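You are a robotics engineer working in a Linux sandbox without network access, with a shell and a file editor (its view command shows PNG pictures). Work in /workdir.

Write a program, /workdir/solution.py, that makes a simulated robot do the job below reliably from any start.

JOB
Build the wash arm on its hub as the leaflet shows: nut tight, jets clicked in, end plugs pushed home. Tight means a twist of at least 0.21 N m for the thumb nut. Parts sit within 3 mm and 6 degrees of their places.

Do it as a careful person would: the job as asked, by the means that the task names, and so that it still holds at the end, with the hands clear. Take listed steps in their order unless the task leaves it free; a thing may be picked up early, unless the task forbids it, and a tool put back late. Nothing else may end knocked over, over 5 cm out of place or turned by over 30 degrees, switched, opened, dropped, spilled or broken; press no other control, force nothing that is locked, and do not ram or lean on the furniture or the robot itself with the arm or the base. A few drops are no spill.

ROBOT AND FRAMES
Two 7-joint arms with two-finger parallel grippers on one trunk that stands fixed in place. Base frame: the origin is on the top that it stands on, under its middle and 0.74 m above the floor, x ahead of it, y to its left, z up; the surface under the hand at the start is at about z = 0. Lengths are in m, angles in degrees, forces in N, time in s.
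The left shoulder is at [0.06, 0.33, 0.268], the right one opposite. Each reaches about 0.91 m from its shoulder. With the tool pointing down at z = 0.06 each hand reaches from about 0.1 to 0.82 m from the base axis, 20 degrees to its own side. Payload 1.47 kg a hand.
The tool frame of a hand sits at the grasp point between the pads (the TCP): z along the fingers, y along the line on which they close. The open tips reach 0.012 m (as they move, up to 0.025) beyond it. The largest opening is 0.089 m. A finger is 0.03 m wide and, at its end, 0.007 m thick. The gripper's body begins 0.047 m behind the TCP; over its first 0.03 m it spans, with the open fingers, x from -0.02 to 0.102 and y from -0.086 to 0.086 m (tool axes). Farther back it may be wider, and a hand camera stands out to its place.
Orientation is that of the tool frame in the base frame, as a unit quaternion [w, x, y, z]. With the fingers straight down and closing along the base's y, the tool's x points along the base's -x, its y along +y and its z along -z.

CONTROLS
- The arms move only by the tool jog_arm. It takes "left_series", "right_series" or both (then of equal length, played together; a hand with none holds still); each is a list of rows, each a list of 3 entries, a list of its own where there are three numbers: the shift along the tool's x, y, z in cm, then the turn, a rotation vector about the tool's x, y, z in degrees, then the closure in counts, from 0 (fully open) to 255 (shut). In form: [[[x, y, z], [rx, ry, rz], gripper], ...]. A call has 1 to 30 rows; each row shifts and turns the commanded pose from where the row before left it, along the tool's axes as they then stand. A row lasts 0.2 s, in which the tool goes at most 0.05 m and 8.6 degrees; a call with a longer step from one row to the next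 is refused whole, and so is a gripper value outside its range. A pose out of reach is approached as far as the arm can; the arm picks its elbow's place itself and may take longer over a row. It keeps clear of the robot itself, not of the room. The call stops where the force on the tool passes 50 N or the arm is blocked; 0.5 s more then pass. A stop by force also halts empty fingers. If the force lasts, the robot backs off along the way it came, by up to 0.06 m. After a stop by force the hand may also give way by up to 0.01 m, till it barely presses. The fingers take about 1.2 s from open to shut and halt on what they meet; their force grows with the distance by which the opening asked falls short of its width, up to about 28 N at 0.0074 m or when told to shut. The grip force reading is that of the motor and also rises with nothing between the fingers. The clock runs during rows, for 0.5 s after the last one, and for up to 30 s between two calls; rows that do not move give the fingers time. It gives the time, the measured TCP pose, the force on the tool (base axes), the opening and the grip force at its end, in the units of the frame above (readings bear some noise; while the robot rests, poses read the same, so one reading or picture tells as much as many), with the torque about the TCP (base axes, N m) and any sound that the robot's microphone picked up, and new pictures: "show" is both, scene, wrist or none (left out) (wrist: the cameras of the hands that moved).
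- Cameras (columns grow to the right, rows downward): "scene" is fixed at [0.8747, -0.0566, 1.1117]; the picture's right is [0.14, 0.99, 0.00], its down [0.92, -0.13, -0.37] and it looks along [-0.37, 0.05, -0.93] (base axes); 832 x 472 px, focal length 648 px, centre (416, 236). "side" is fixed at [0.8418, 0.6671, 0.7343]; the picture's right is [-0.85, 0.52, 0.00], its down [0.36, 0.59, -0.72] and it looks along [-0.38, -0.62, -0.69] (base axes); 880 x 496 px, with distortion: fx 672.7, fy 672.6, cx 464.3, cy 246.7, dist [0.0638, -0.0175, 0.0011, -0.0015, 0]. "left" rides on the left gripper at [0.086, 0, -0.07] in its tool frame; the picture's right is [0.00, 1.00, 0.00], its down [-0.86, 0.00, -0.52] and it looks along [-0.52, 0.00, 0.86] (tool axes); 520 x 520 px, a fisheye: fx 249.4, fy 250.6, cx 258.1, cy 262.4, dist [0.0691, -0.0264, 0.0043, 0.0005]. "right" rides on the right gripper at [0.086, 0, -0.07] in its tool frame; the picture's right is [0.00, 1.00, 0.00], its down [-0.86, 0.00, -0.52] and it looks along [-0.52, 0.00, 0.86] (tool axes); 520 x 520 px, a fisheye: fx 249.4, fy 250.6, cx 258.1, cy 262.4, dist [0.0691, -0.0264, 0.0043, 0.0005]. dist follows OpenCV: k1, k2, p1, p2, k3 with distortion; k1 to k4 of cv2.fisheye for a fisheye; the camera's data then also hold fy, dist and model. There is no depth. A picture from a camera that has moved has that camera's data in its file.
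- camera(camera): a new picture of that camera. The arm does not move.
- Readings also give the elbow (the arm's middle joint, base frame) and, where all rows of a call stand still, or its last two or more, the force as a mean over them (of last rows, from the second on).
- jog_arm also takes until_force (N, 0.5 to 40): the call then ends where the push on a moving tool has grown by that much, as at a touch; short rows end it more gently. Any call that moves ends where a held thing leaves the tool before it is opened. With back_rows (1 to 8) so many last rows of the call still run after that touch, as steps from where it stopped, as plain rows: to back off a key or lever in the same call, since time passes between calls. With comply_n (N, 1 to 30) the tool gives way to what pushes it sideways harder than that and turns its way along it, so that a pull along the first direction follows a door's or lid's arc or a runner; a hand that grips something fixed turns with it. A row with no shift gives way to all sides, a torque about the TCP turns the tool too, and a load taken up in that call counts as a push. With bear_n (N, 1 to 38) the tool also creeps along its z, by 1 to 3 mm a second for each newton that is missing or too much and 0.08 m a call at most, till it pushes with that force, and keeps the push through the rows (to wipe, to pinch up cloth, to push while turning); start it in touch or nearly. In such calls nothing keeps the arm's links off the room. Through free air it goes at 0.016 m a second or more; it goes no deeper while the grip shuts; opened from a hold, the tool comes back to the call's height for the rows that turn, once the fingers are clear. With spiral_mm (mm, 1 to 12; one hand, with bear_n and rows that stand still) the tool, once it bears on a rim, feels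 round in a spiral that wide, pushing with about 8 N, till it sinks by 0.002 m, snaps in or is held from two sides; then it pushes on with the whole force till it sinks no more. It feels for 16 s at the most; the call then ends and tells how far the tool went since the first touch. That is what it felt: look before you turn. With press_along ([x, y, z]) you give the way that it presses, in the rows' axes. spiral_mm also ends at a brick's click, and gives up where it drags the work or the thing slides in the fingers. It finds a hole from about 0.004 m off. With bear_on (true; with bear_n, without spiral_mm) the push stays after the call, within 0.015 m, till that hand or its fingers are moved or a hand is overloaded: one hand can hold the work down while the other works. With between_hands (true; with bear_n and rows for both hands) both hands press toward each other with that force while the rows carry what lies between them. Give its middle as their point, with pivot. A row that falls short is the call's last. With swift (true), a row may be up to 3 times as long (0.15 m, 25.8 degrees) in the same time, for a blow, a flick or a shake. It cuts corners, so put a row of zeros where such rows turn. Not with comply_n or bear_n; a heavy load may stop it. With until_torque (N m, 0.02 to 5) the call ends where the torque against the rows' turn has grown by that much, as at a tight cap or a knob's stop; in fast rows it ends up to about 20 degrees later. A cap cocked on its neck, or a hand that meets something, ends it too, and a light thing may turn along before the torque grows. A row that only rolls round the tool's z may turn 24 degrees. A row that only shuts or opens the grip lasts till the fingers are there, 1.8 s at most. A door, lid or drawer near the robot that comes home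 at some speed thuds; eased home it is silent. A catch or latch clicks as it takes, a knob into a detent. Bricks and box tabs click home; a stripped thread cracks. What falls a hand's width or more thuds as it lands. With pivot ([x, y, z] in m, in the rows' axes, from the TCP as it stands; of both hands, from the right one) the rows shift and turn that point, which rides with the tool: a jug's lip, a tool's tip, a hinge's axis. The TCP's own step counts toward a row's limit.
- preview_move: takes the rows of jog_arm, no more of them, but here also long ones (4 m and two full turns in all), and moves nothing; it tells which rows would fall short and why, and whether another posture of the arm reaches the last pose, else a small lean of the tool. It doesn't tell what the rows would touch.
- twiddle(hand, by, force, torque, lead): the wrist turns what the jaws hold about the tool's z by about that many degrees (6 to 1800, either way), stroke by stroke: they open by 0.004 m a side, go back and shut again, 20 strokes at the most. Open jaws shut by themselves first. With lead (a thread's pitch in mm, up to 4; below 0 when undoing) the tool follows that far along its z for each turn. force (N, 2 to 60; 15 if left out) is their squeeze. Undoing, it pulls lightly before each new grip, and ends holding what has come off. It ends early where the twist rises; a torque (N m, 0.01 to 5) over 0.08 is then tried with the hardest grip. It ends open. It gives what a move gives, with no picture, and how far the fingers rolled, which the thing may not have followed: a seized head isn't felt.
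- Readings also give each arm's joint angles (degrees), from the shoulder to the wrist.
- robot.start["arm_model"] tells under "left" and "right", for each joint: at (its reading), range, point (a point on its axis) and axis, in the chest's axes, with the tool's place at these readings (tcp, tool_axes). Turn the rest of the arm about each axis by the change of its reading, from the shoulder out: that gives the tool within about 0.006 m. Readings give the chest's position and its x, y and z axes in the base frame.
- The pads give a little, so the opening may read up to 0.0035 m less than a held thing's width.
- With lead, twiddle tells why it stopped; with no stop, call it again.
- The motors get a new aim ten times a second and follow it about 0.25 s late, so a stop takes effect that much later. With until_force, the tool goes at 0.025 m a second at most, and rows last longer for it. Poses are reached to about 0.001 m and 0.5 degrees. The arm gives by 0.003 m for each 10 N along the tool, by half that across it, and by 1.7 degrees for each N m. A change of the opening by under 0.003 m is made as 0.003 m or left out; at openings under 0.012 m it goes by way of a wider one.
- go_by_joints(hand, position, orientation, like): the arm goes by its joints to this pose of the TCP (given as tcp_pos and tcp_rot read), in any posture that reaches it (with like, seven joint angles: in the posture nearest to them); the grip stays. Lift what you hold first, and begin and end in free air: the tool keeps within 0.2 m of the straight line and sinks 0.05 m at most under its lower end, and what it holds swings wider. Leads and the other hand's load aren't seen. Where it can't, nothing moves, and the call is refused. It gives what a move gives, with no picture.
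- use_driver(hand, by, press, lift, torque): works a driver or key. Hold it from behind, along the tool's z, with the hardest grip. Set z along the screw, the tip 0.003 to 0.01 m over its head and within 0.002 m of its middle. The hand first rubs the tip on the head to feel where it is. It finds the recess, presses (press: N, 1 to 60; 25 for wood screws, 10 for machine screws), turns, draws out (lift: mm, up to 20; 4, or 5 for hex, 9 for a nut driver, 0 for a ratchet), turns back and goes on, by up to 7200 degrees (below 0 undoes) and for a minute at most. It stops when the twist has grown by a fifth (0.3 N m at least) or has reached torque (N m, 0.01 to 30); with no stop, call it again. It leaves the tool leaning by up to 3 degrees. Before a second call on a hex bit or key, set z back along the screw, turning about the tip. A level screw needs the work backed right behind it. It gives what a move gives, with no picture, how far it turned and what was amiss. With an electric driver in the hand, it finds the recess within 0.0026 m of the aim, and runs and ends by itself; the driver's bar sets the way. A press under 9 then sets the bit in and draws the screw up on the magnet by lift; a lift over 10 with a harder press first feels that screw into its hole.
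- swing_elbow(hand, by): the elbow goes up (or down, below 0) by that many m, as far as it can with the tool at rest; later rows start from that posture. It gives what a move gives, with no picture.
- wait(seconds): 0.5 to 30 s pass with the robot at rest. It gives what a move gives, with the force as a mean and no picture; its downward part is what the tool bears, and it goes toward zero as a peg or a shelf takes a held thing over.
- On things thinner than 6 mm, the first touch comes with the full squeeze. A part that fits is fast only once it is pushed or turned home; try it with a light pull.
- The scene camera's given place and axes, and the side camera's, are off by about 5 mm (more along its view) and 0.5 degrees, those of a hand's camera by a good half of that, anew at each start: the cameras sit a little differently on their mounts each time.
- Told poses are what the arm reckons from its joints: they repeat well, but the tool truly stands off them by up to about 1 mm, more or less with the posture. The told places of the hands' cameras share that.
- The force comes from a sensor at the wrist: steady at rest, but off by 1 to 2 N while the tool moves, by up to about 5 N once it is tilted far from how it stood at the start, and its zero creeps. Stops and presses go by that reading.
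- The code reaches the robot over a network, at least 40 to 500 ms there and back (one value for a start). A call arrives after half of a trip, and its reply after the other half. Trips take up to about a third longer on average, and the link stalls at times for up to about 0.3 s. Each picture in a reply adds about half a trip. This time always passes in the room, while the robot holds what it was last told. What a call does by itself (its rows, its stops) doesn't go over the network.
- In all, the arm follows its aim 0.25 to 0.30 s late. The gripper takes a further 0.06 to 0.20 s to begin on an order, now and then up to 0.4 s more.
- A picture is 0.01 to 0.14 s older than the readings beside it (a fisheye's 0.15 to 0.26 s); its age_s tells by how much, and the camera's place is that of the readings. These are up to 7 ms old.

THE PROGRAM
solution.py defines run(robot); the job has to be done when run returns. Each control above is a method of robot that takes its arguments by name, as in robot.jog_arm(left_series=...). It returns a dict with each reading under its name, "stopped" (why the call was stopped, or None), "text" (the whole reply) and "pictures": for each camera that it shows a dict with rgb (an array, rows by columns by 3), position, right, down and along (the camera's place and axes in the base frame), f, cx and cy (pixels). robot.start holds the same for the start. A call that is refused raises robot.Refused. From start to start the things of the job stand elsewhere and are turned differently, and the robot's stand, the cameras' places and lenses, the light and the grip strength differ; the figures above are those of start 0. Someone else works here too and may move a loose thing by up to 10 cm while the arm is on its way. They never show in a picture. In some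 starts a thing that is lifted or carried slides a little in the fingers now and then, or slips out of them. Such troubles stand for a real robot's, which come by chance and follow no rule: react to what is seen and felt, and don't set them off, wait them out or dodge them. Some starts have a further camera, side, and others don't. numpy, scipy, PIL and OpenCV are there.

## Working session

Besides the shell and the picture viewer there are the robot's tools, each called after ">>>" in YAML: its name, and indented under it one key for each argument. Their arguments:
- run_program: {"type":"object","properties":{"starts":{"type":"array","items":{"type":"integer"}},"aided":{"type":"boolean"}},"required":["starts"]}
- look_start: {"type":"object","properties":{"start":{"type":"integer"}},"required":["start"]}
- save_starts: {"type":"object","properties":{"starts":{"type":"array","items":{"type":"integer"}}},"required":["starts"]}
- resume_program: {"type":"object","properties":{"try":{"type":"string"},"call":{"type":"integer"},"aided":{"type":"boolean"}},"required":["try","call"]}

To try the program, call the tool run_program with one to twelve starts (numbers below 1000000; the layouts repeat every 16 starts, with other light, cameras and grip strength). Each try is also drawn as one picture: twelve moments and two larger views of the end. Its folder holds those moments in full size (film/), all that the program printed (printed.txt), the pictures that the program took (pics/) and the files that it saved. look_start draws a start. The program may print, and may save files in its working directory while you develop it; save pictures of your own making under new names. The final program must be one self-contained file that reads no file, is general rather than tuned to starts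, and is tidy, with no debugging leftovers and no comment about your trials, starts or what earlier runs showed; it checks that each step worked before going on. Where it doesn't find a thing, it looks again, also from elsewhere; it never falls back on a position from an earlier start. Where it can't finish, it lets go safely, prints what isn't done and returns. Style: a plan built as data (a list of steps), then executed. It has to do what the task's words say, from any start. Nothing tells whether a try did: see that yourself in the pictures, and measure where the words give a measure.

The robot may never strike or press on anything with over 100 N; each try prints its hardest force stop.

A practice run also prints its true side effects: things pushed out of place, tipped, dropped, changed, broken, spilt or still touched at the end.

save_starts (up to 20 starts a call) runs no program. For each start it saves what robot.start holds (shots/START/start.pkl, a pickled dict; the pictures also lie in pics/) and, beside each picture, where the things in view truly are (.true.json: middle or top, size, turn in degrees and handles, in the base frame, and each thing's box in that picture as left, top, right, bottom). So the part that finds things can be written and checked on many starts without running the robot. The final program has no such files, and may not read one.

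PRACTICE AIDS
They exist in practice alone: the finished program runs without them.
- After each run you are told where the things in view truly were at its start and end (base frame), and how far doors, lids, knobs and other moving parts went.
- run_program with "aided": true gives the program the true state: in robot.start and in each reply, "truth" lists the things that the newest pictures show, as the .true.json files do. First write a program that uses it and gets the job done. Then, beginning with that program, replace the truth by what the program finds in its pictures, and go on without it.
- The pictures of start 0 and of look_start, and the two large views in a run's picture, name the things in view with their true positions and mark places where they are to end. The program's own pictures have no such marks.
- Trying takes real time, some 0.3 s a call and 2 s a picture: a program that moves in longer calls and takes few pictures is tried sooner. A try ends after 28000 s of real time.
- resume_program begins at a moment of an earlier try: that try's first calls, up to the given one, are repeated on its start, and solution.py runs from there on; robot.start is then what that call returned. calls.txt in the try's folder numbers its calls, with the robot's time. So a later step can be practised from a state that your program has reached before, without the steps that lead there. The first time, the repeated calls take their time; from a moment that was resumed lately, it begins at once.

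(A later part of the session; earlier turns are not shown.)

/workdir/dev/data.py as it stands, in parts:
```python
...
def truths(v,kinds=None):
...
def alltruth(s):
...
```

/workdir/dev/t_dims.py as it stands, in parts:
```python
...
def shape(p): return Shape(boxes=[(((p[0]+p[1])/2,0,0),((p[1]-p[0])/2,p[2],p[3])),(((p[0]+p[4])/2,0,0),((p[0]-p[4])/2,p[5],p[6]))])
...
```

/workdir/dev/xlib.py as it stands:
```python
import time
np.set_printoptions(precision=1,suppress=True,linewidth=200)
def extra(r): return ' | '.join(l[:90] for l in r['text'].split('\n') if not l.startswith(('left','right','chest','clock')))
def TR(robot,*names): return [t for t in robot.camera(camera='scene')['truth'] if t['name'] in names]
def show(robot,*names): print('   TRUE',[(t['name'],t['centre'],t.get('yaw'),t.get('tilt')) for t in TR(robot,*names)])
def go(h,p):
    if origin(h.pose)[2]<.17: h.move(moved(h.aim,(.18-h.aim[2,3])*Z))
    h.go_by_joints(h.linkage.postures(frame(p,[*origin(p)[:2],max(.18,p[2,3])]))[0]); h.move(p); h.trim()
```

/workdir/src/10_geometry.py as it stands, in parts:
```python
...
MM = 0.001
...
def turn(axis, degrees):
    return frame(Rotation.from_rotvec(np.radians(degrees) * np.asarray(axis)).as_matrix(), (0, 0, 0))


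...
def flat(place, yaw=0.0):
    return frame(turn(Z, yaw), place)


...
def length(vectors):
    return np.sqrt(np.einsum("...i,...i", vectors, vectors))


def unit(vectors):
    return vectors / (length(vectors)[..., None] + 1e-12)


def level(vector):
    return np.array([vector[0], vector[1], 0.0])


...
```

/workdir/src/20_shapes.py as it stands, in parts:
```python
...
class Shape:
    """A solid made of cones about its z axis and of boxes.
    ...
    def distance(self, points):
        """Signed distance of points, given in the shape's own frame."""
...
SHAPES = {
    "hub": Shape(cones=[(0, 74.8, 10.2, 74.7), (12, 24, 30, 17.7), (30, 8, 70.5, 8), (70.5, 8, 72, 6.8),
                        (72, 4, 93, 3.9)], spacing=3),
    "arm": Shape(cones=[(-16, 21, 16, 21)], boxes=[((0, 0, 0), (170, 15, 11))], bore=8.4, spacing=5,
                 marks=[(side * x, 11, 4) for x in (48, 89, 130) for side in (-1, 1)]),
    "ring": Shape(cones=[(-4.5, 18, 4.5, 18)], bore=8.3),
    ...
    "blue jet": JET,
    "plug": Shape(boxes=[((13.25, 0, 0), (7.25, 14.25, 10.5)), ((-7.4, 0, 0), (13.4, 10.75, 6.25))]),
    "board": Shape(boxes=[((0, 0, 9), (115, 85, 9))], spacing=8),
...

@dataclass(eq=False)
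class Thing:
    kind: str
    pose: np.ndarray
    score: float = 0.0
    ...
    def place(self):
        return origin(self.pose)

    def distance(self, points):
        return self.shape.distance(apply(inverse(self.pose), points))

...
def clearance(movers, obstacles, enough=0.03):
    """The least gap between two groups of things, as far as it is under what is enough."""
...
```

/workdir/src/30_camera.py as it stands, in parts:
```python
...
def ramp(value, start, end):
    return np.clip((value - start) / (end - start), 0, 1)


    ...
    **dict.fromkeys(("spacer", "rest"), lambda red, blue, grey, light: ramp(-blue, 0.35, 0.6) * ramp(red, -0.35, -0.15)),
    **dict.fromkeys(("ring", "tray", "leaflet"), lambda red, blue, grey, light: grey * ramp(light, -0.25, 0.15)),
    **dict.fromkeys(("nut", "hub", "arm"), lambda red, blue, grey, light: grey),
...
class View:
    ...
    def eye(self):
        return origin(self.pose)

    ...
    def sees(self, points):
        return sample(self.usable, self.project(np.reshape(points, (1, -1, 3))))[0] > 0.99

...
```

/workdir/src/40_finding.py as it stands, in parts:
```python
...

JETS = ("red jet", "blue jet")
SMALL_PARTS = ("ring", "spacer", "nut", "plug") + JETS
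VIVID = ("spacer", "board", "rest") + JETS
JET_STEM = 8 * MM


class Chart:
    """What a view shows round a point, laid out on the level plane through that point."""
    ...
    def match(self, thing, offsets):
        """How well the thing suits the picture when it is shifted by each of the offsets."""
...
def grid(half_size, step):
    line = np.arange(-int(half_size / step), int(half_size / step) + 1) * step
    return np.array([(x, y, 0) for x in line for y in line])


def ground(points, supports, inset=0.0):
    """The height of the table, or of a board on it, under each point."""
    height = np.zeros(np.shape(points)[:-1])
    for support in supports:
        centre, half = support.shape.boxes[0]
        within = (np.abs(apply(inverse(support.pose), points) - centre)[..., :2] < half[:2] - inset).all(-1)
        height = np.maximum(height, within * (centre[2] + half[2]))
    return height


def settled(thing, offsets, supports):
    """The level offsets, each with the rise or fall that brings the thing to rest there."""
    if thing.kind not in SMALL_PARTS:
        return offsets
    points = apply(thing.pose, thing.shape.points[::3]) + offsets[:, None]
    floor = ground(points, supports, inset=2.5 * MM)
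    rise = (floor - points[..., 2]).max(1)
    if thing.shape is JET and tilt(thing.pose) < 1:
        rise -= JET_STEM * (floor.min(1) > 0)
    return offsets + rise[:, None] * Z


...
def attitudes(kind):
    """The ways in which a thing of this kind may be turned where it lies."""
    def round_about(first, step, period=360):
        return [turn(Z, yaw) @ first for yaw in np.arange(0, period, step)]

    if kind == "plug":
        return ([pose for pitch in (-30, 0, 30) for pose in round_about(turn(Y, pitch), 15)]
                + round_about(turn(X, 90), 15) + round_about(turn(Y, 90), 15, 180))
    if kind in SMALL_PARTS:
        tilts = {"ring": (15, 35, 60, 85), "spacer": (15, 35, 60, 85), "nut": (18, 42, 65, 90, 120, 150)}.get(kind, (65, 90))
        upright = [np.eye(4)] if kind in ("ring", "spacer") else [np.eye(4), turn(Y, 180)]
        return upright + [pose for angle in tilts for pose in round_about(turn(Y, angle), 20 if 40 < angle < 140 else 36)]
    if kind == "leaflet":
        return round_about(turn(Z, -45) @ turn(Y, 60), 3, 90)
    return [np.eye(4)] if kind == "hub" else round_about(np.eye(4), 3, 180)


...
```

```bash
cd /workdir
python3 - <<'E'
s=open('src/20_shapes.py').read()
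s=s.replace('Shape(boxes=[((13.25, 0, 0), (7.25, 14.25, 10.5)), ((-7.4, 0, 0), (13.4, 10.75, 6.25))])','Shape(boxes=[((0, 0, 13.25), (10.5, 14.25, 7.25)), ((0, 0, -7.4), (6.25, 10.75, 13.4))])')
s=s.replace('''

@dataclass(eq=False)
class Thing:''','''# The room to leave round things that are more than what shows: the leaflet's stand, the tray's crockery.
KEEP_OUT = {
    "leaflet": Shape(boxes=[((0, 0, -30), (160, 220, 40))], spacing=20),
    "tray": Shape(boxes=[((0, 0, 18), (160, 80, 18)), ((-65, 0, 85), (95, 80, 85))], spacing=20),
}
JETS = ("red jet", "blue jet")
SMALL_PARTS = ("ring", "spacer", "nut", "plug") + JETS
JET_STEM = 8 * MM
TOPS = {"board": 18 * MM, "rest": 10 * MM, "hub": 12 * MM}


@dataclass(eq=False)
class Thing:''')
open('src/20_shapes.py','w').write(s)

s=open('src/40_finding.py').read()
s=s.replace('''JETS = ("red jet", "blue jet")
SMALL_PARTS = ("ring", "spacer", "nut", "plug") + JETS
VIVID = ("spacer", "board", "rest") + JETS
JET_STEM = 8 * MM
''','''VIVID = ("spacer", "board", "rest") + JETS
''')
a=s.index('def ground'); b=s.index('def settled')
s=s[:a]+'''def ground(points, supports, inset=0.0):
    """The height of the table, or of what lies flat on it, under each point."""
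    height = np.zeros(np.shape(points)[:-1])
    for support in supports:
        within = support.distance(points * (1, 1, 0) + (support.place[2] + 5 * MM) * Z) < -inset
        height = np.maximum(height, within * TOPS[support.kind])
    return height


'''+s[b:]
s=s.replace('''        return ([pose for pitch in (-30, 0, 30) for pose in round_about(turn(Y, pitch), 15)]
                + round_about(turn(X, 90), 15) + round_about(turn(Y, 90), 15, 180))''','''        return ([pose for angle in (60, 90, 120) for pose in round_about(turn(Y, angle), 15)]
                + round_about(turn(X, 90), 15) + round_about(turn(Y, 180), 15, 180))''')
s=s.replace("rise -= JET_STEM * (floor.min(1) > 0)",'rise -= JET_STEM * (floor.min(1) == TOPS["board"])')
s=s.replace('''        return round_about(turn(Z, -45) @ turn(Y, 60), 3, 90)
    return [np.eye(4)] if kind == "hub" else round_about(np.eye(4), 3, 180)''','''        return round_about(turn(Z, -45) @ turn(Y, 60), 3, 90)
    return [np.eye(4)] if kind == "hub" else round_about(turn(Z, -90), 3, 180)''')
s=s.rstrip()+'''


def spots(kind, centre, half_size, views, count):
    """The likeliest places for a small part in a square of the table."""
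    offsets = grid(half_size, 4 * MM)
    side = round(len(offsets) ** 0.5)
    heat, seen = 0, 0.7
    for view in views:
        chart = Chart(view, kind, centre, half_size + 0.03, 2 * MM)
        below = Thing(kind, flat(level(view.eye) + centre * Z))
        scores = chart.match(below, offsets + centre - below.place).reshape(side, side)
        weight = view.sees(centre + offsets) * unit(view.eye - centre - offsets)[:, 2] ** 2
        heat, seen = heat + weight * cv2.dilate(scores, np.ones((3, 3))).ravel(), seen + weight
    heat = heat / seen
    places = []
    for _ in range(count):
        places.append(centre + offsets[heat.argmax()])
        heat[length(centre + offsets - places[-1]) < 1.2 * SHAPES[kind].radius] = -np.inf
    return places


def find_parts(counts, centre, half_size, views, supports):
    """The small parts in a square of the table: of each kind as many as counted, if they show."""
    candidates = []
    for kind, count in counts.items():
        for spot in spots(kind, level(centre) + 16 * MM * Z, half_size, views, count + (2 if kind in VIVID else 5)):
            best = sorted((view for view in views if view.sees(spot)), key=lambda view: -unit(view.eye - spot)[2])
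            candidates.append(search(kind, spot, 0.012, best[:3], supports))
    parts = []
    for found in sorted(candidates, key=lambda found: -found.score / LEAST_SCORE[found.kind]):
        wanted = sum(part.kind == found.kind for part in parts) < counts[found.kind]
        if wanted and is_sure(found) and clearance([found], parts) > -3 * MM:
            parts.append(found)
    return parts


LEAST_SCORE = {"ring": 0.95, "spacer": 1.3, "nut": 0.7, "plug": 0.75, "red jet": 1.2, "blue jet": 1.2,
               "hub": 0.6, "arm": 0.8, "board": 1.2, "rest": 0.9, "tray": 0.3, "leaflet": 0.3}


def is_sure(thing):
    return thing.score > LEAST_SCORE[thing.kind]


'''
open('src/40_finding.py','w').write(s)
s=open('src/30_camera.py').read()
s=s.replace('''    **dict.fromkeys(("ring", "tray", "leaflet"),''','''    "tray": lambda red, blue, grey, light: np.maximum(grey * ramp(light, -0.5, 0), ramp(blue, 0.1, 0.3)),
    **dict.fromkeys(("ring", "leaflet"),''')
open('src/30_camera.py','w').write(s)
E
cat > dev/t_survey.py <<'E'
exec(open('/workdir/dev/data.py').read())
C={'ring':1,'spacer':1,'nut':1,'plug':2,'red jet':2,'blue jet':4}
_s=search; LOG=[]
def search(*a,**k):
    r=_s(*a,**k); LOG.append(r); return r
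for s in eval(sys.argv[1]):
    V=[view(s,'sv0'),view(s,'sv1')]; T=truths(V[0],SMALL_PARTS)+truths(V[1],SMALL_PARTS); sup=truths(alltruth(s),['board','hub']); b=[t for t in sup if t.kind=='board'][0]
    LOG.clear(); t0=time.time(); P=find_parts(C,b.place,.28,V,sup); out=[]
    for k in C:
        L=[f for f in LOG if f.kind==k]; good=[any(t.kind==k and length(t.place-f.place)<.005 for t in T) for f in L]
        out.append(f"{k[:4]} {sum(p.kind==k for p in P)} r{max([i for i,g in enumerate(good) if g][:C[k]]+[-1])} {min([f.score for f,g in zip(L,good) if g][:C[k]]+[9]):.2f}/{max([f.score for f,g in zip(L,good) if not g]+[0]):.2f}")
    bad=[p.kind for p in P if not any(t.kind==p.kind and length(t.place-p.place)<.005 for t in T)]
    print(s,' | '.join(out),f'{time.time()-t0:.0f}s',bad,flush=True)
E
export OMP_NUM_THREADS=1 OPENBLAS_NUM_THREADS=1; timeout 570 python3 dev/t_survey.py 'range(0,16,2)' > tmp/o1.txt & timeout 570 python3 dev/t_survey.py 'range(1,16,2)' > tmp/o2.txt; wait; cat tmp/o1.txt tmp/o2.txt | sort -n
```

```text
0 ring 1 r0 1.51/0.83 | spac 1 r0 1.67/0.90 | nut 1 r0 1.36/0.88 | plug 2 r1 1.16/0.52 | red  2 r2 1.86/1.81 | blue 4 r3 1.71/0.00 36s []
1 ring 1 r0 1.60/0.80 | spac 1 r0 2.34/0.88 | nut 1 r0 1.48/0.91 | plug 2 r1 1.17/0.54 | red  2 r1 1.66/0.00 | blue 4 r3 1.75/0.00 37s []
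2 ring 1 r0 1.55/0.87 | spac 1 r0 2.01/0.84 | nut 1 r0 1.46/0.92 | plug 2 r1 1.15/0.55 | red  2 r1 1.54/0.00 | blue 4 r4 1.89/1.37 33s []
3 ring 1 r0 1.57/0.81 | spac 1 r0 1.81/0.64 | nut 1 r0 1.11/0.92 | plug 2 r1 1.32/0.65 | red  2 r1 1.86/0.00 | blue 4 r3 1.85/0.00 33s []
4 ring 1 r0 1.54/0.65 | spac 1 r0 2.22/0.89 | nut 1 r0 1.41/0.89 | plug 2 r1 1.22/0.49 | red  2 r2 1.73/1.74 | blue 4 r3 1.48/0.00 36s ['red jet']
5 ring 1 r0 1.63/1.01 | spac 1 r0 2.36/0.00 | nut 1 r0 1.53/0.91 | plug 2 r2 0.98/0.59 | red  2 r1 1.73/0.00 | blue 4 r3 1.77/0.75 35s []
6 ring 1 r0 1.60/0.42 | spac 1 r0 2.21/0.62 | nut 1 r2 0.98/0.85 | plug 1 r1 1.18/0.51 | red  2 r1 1.88/0.82 | blue 4 r3 1.93/0.81 33s []
7 ring 1 r0 1.64/0.90 | spac 1 r0 2.04/1.02 | nut 1 r0 1.10/0.94 | plug 2 r1 1.21/0.92 | red  2 r1 1.68/0.91 | blue 4 r3 1.53/0.00 34s []
8 ring 1 r0 1.61/0.91 | spac 1 r0 1.83/0.62 | nut 1 r-1 9.00/0.92 | plug 2 r1 1.17/0.51 | red  2 r1 1.74/0.82 | blue 4 r3 1.52/0.00 36s ['nut']
9 ring 1 r0 1.64/0.85 | spac 1 r0 2.36/0.00 | nut 1 r2 0.99/0.90 | plug 2 r1 1.23/0.56 | red  2 r1 1.93/0.98 | blue 4 r3 1.82/0.00 36s []
10 ring 1 r0 1.56/0.78 | spac 1 r0 2.03/0.91 | nut 1 r0 1.42/0.93 | plug 2 r1 1.18/0.72 | red  2 r1 1.90/0.94 | blue 4 r3 1.67/1.33 41s []
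11 ring 1 r0 1.60/0.98 | spac 1 r0 2.19/0.91 | nut 1 r0 1.37/0.82 | plug 0 r-1 9.00/0.51 | red  2 r1 1.85/0.83 | blue 4 r3 1.67/0.82 39s []
12 ring 1 r0 1.53/0.98 | spac 1 r0 1.95/0.95 | nut 1 r0 1.48/0.90 | plug 2 r1 1.20/0.57 | red  2 r1 1.73/0.00 | blue 4 r3 1.80/0.00 42s []
13 ring 1 r0 1.50/0.62 | spac 1 r0 2.35/0.87 | nut 1 r0 1.44/1.08 | plug 2 r1 1.31/0.66 | red  2 r1 1.87/0.98 | blue 4 r3 1.50/0.99 39s []
14 ring 1 r0 1.59/0.92 | spac 1 r0 2.35/0.58 | nut 1 r4 1.09/0.92 | plug 2 r1 1.21/0.62 | red  2 r1 1.92/0.93 | blue 4 r3 1.93/0.00 37s []
15 ring 1 r0 1.39/0.63 | spac 1 r0 2.18/0.35 | nut 1 r-1 9.00/1.10 | plug 2 r2 1.03/0.62 | red  2 r3 1.78/1.77 | blue 4 r4 1.71/1.97 35s ['blue jet', 'nut']
```

```bash
cd /workdir; ls; ls src dev; wc -l src/*
```

```text
dev
pics
runs
shots
solution.py
src
start0
tmp
dev:
base0.py
build.sh
cam0.py
data.py
e1.py
e2.py
e3.py
e4.py
e5.py
e6.py
e7.py
mont.py
t_arm.py
t_big.py
t_dims.py
t_hub.py
t_jet.py
t_reach.py
t_search.py
t_survey.py
unpk.py
x1.py
x2.py
x3.py
xlib.py

src:
10_geometry.py
20_shapes.py
30_camera.py
40_finding.py
50_kinematics.py
60_hand.py
  115 src/10_geometry.py
  141 src/20_shapes.py
  187 src/30_camera.py
  196 src/40_finding.py
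   78 src/50_kinematics.py
   97 src/60_hand.py
  814 total
```

```bash
cd /workdir; cat src/0*.py src/10_geometry.py src/20_shapes.py
```

```text
"""Builds the dishwasher wash arm on its hub, in the order of the leaflet.

Poses are 4 x 4 matrices in the base frame. Lengths are in metres and angles in degrees; the
tables of part sizes are in millimetres.
"""
from dataclasses import dataclass, field
from functools import lru_cache
from itertools import product

import cv2
import numpy as np
from scipy.spatial.transform import Rotation

MM = 0.001
X, Y, Z = np.eye(3)


# ---------------------------------------------------------------- geometry

def shift(x=0.0, y=0.0, z=0.0):
    return frame(np.eye(3), (x, y, z))


def turn(axis, degrees):
    return frame(Rotation.from_rotvec(np.radians(degrees) * np.asarray(axis)).as_matrix(), (0, 0, 0))


def frame(axes, origin):
    pose = np.eye(4)
    pose[:3, :3], pose[:3, 3] = np.asarray(axes)[:3, :3], origin
    return pose


def flat(place, yaw=0.0):
    return frame(turn(Z, yaw), place)


def moved(pose, offset):
    """The pose shifted along the base axes."""
    return frame(pose, origin(pose) + offset)


def turned(pose, axis, degrees, about=None):
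    """The pose turned about a base axis through a point, by default its own origin."""
    about = origin(pose) if about is None else about
    return shift(*about) @ turn(axis, degrees) @ shift(*-about) @ pose


def nudged(pose, twist):
    """The pose after a small shift and a small turn (radians) about its origin."""
    return frame(Rotation.from_rotvec(twist[3:]).as_matrix() @ pose[:3, :3], origin(pose) + twist[:3])


def twist_between(start, end):
    rotation = Rotation.from_matrix(end[:3, :3] @ start[:3, :3].T).as_rotvec()
    return np.r_[origin(end) - origin(start), rotation]


def between(start, end, step, degrees):
    """Poses on the straight way from start to end, no further apart than the step and the angle."""
    twist = twist_between(start, end)
    count = int(max(length(twist[:3]) / step, np.degrees(length(twist[3:])) / degrees)) + 1
    return [nudged(start, twist * (index + 1) / count) for index in range(count)]


def inverse(pose):
    return frame(pose[:3, :3].T, -pose[:3, :3].T @ origin(pose))


def origin(pose):
    return pose[..., :3, 3]


def apply(pose, points):
    return np.asarray(points) @ pose[:3, :3].T + origin(pose)


def length(vectors):
    return np.sqrt(np.einsum("...i,...i", vectors, vectors))


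def unit(vectors):
    return vectors / (length(vectors)[..., None] + 1e-12)


def level(vector):
    return np.array([vector[0], vector[1], 0.0])


def heading(vector):
    return np.degrees(np.arctan2(vector[1], vector[0]))


def toward(yaw):
    return turn(Z, yaw)[:3, 0]


def wrap(degrees, period=360.0):
    return (degrees + period / 2) % period - period / 2


def tilt(pose):
    return np.degrees(np.arccos(np.clip(pose[2, 2], -1, 1)))


def righted(pose):
    """The pose turned the shortest way until its z axis points up."""
    return turned(pose, unit(np.cross(pose[:3, 2], Z)), tilt(pose))


def box_distance(excess):
    """Signed distance to a box, from how far a point exceeds its half sizes."""
    return length(np.maximum(excess, 0)) + np.minimum(excess.max(-1), 0)


# ---------------------------------------------------------------- shapes

class Shape:
    """A solid made of cones about its z axis and of boxes.

    cones: (lower z, lower radius, upper z, upper radius); boxes: (centre, half sizes);
    bore: radius of a hole along z; marks: (x, z, radius) of further circles that show on top.
    """

    def __init__(self, cones=(), boxes=(), bore=0.0, marks=(), spacing=2.0):
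        self.cones = np.reshape(cones, (-1, 4)) * MM
        self.boxes = np.reshape(boxes, (-1, 2, 3)) * MM
        self.bore, self.spacing = bore * MM, spacing * MM
        rims = {(0.0, z, r) for cone in self.cones for z, r in cone.reshape(2, 2)}
        if bore:
            rims |= {(0.0, z, self.bore) for z in (self.cones[:, 0].min(), self.cones[:, 2].max())}
        curves = [self.circle(*rim) for rim in sorted(rims) + list(np.reshape(marks, (-1, 3)) * MM)]
        self.hulls = [np.vstack([self.circle(0, z, r)[0] for z, r in cone.reshape(2, 2)]) for cone in self.cones]
        signs = np.array(list(product((-1, 1), repeat=3)))
        for centre, half in self.boxes:
            self.hulls.append(centre + signs * half)
            curves += [self.line(centre + sign * half, centre + (sign + 2 * axis) * half)
                       for sign in signs for axis in (X, Y, Z) if sign @ axis < 0]
        self.points, self.tangents = (np.vstack(parts) for parts in zip(*curves))
        self.radius = length(self.points).max()

    def circle(self, x, z, radius):
        count = max(12, int(2 * np.pi * radius / self.spacing))
        angle = 2 * np.pi * np.arange(count) / count
        outward = np.c_[np.cos(angle), np.sin(angle), 0 * angle]
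        return (x, 0, z) + radius * outward, np.cross(Z, outward)

    def line(self, start, end):
        count = max(2, int(length(end - start) / self.spacing))
        share = (np.arange(count)[:, None] + 0.5) / count
        return start + share * (end - start), np.tile(unit(end - start), (count, 1))

    def distance(self, points):
        """Signed distance of points, given in the shape's own frame."""
        radial, height = np.hypot(points[..., 0], points[..., 1]), points[..., 2]
        nearest = np.full(radial.shape, np.inf)
        for low, low_radius, high, high_radius in self.cones:
            excess = np.stack([radial - np.interp(height, (low, high), (low_radius, high_radius)),
                               np.maximum(low - height, height - high)], -1)
            nearest = np.minimum(nearest, box_distance(excess))
        for centre, half in self.boxes:
            nearest = np.minimum(nearest, box_distance(np.abs(points - centre) - half))
        return np.maximum(nearest, self.bore - radial) if self.bore else nearest

    def hides(self, points, eye):
        """Which points the shape hides from the eye, all in its own frame."""
        reach = min(4 * self.radius, 0.15)
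        steps = 0.5 * MM + reach * np.linspace(0, 1, 28)[:, None, None] ** 2
        return (self.distance(points + steps * unit(eye - points)) < -0.12 * MM).any(0)

    def edges(self, eye):
        """Points and tangents of the edges and outlines that show from the eye."""
        curves = [(self.points, self.tangents)]
        for low, low_radius, high, high_radius in self.cones:
            slope = (high_radius - low_radius) / (high - low)
            cosine = (low_radius + slope * (eye[2] - low)) / (np.hypot(eye[0], eye[1]) + 1e-9)
            for side in (-1, 1) if abs(cosine) < 1 else ():
                angle = np.arctan2(eye[1], eye[0]) + side * np.arccos(cosine)
                outward = np.array([np.cos(angle), np.sin(angle), 0])
                curves.append(self.line(low * Z + low_radius * outward, high * Z + high_radius * outward))
        points, tangents = (np.vstack(parts) for parts in zip(*curves))
        shown = ~self.hides(points, eye)
        return points[shown], tangents[shown]


JET = Shape(cones=[(-11, 4, -3, 4), (-3, 8, 6, 8), (6, 8, 11, 5.3)], marks=[(0, 11, 2.6)], spacing=1.4)
SHAPES = {
    "hub": Shape(cones=[(0, 74.8, 10.2, 74.7), (12, 24, 30, 17.7), (30, 8, 70.5, 8), (70.5, 8, 72, 6.8),
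                        (72, 4, 93, 3.9)], spacing=3),
    "arm": Shape(cones=[(-16, 21, 16, 21)], boxes=[((0, 0, 0), (170, 15, 11))], bore=8.4, spacing=5,
                 marks=[(side * x, 11, 4) for x in (48, 89, 130) for side in (-1, 1)]),
    "ring": Shape(cones=[(-4.5, 18, 4.5, 18)], bore=8.3),
    "spacer": Shape(cones=[(-4, 15, 4, 15)], bore=4.3),
    "nut": Shape(cones=[(-8.5, 9, -2.5, 9), (-2.5, 16, 8.5, 16)], bore=4),
    "red jet": JET,
    "blue jet": JET,
    "plug": Shape(boxes=[((0, 0, 13.25), (10.5, 14.25, 7.25)), ((0, 0, -7.4), (6.25, 10.75, 13.4))]),
    "board": Shape(boxes=[((0, 0, 9), (115, 85, 9))], spacing=8),
    "rest": Shape(boxes=[((0, 0, 5), (175, 35, 5))], spacing=8),
    "tray": Shape(boxes=[((0, 0, 5), (155, 75, 5))], spacing=8),
    "leaflet": Shape(boxes=[((0, 0, 0), (150, 210, 1))], spacing=10),
}
# The room to leave round things that are more than what shows: the leaflet's stand, the tray's crockery.
KEEP_OUT = {
    "leaflet": Shape(boxes=[((0, 0, -30), (160, 220, 40))], spacing=20),
    "tray": Shape(boxes=[((0, 0, 18), (160, 80, 18)), ((-65, 0, 85), (95, 80, 85))], spacing=20),
}
JETS = ("red jet", "blue jet")
SMALL_PARTS = ("ring", "spacer", "nut", "plug") + JETS
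JET_STEM = 8 * MM
TOPS = {"board": 18 * MM, "rest": 10 * MM, "hub": 12 * MM}


@dataclass(eq=False)
class Thing:
    kind: str
    pose: np.ndarray
    score: float = 0.0
    shape: Shape = None

    def __post_init__(self):
        self.shape = self.shape or SHAPES[self.kind]

    @property
    def place(self):
        return origin(self.pose)

    def distance(self, points):
        return self.shape.distance(apply(inverse(self.pose), points))

    def hides(self, points, eye):
        into = inverse(self.pose)
        return self.shape.hides(apply(into, points), apply(into, eye))

    def at(self, pose):
        return Thing(self.kind, pose, self.score, self.shape)

    def edges(self, eye):
        points, tangents = self.shape.edges(apply(inverse(self.pose), eye))
        return apply(self.pose, points), tangents @ self.pose[:3, :3].T

    def hulls(self):
        return [apply(self.pose, hull) for hull in self.shape.hulls]

    def points(self):
        return apply(self.pose, self.shape.points)


def clearance(movers, obstacles, enough=0.03):
    """The least gap between two groups of things, as far as it is under what is enough."""
    for mover, obstacle in product(movers, obstacles):
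        if mover.distance(obstacle.place) - obstacle.shape.radius < enough:
            enough = min(enough, obstacle.distance(mover.points()).min(), mover.distance(obstacle.points()).min())
    return enough

cat: 'src/0*.py': No such file or directory
```

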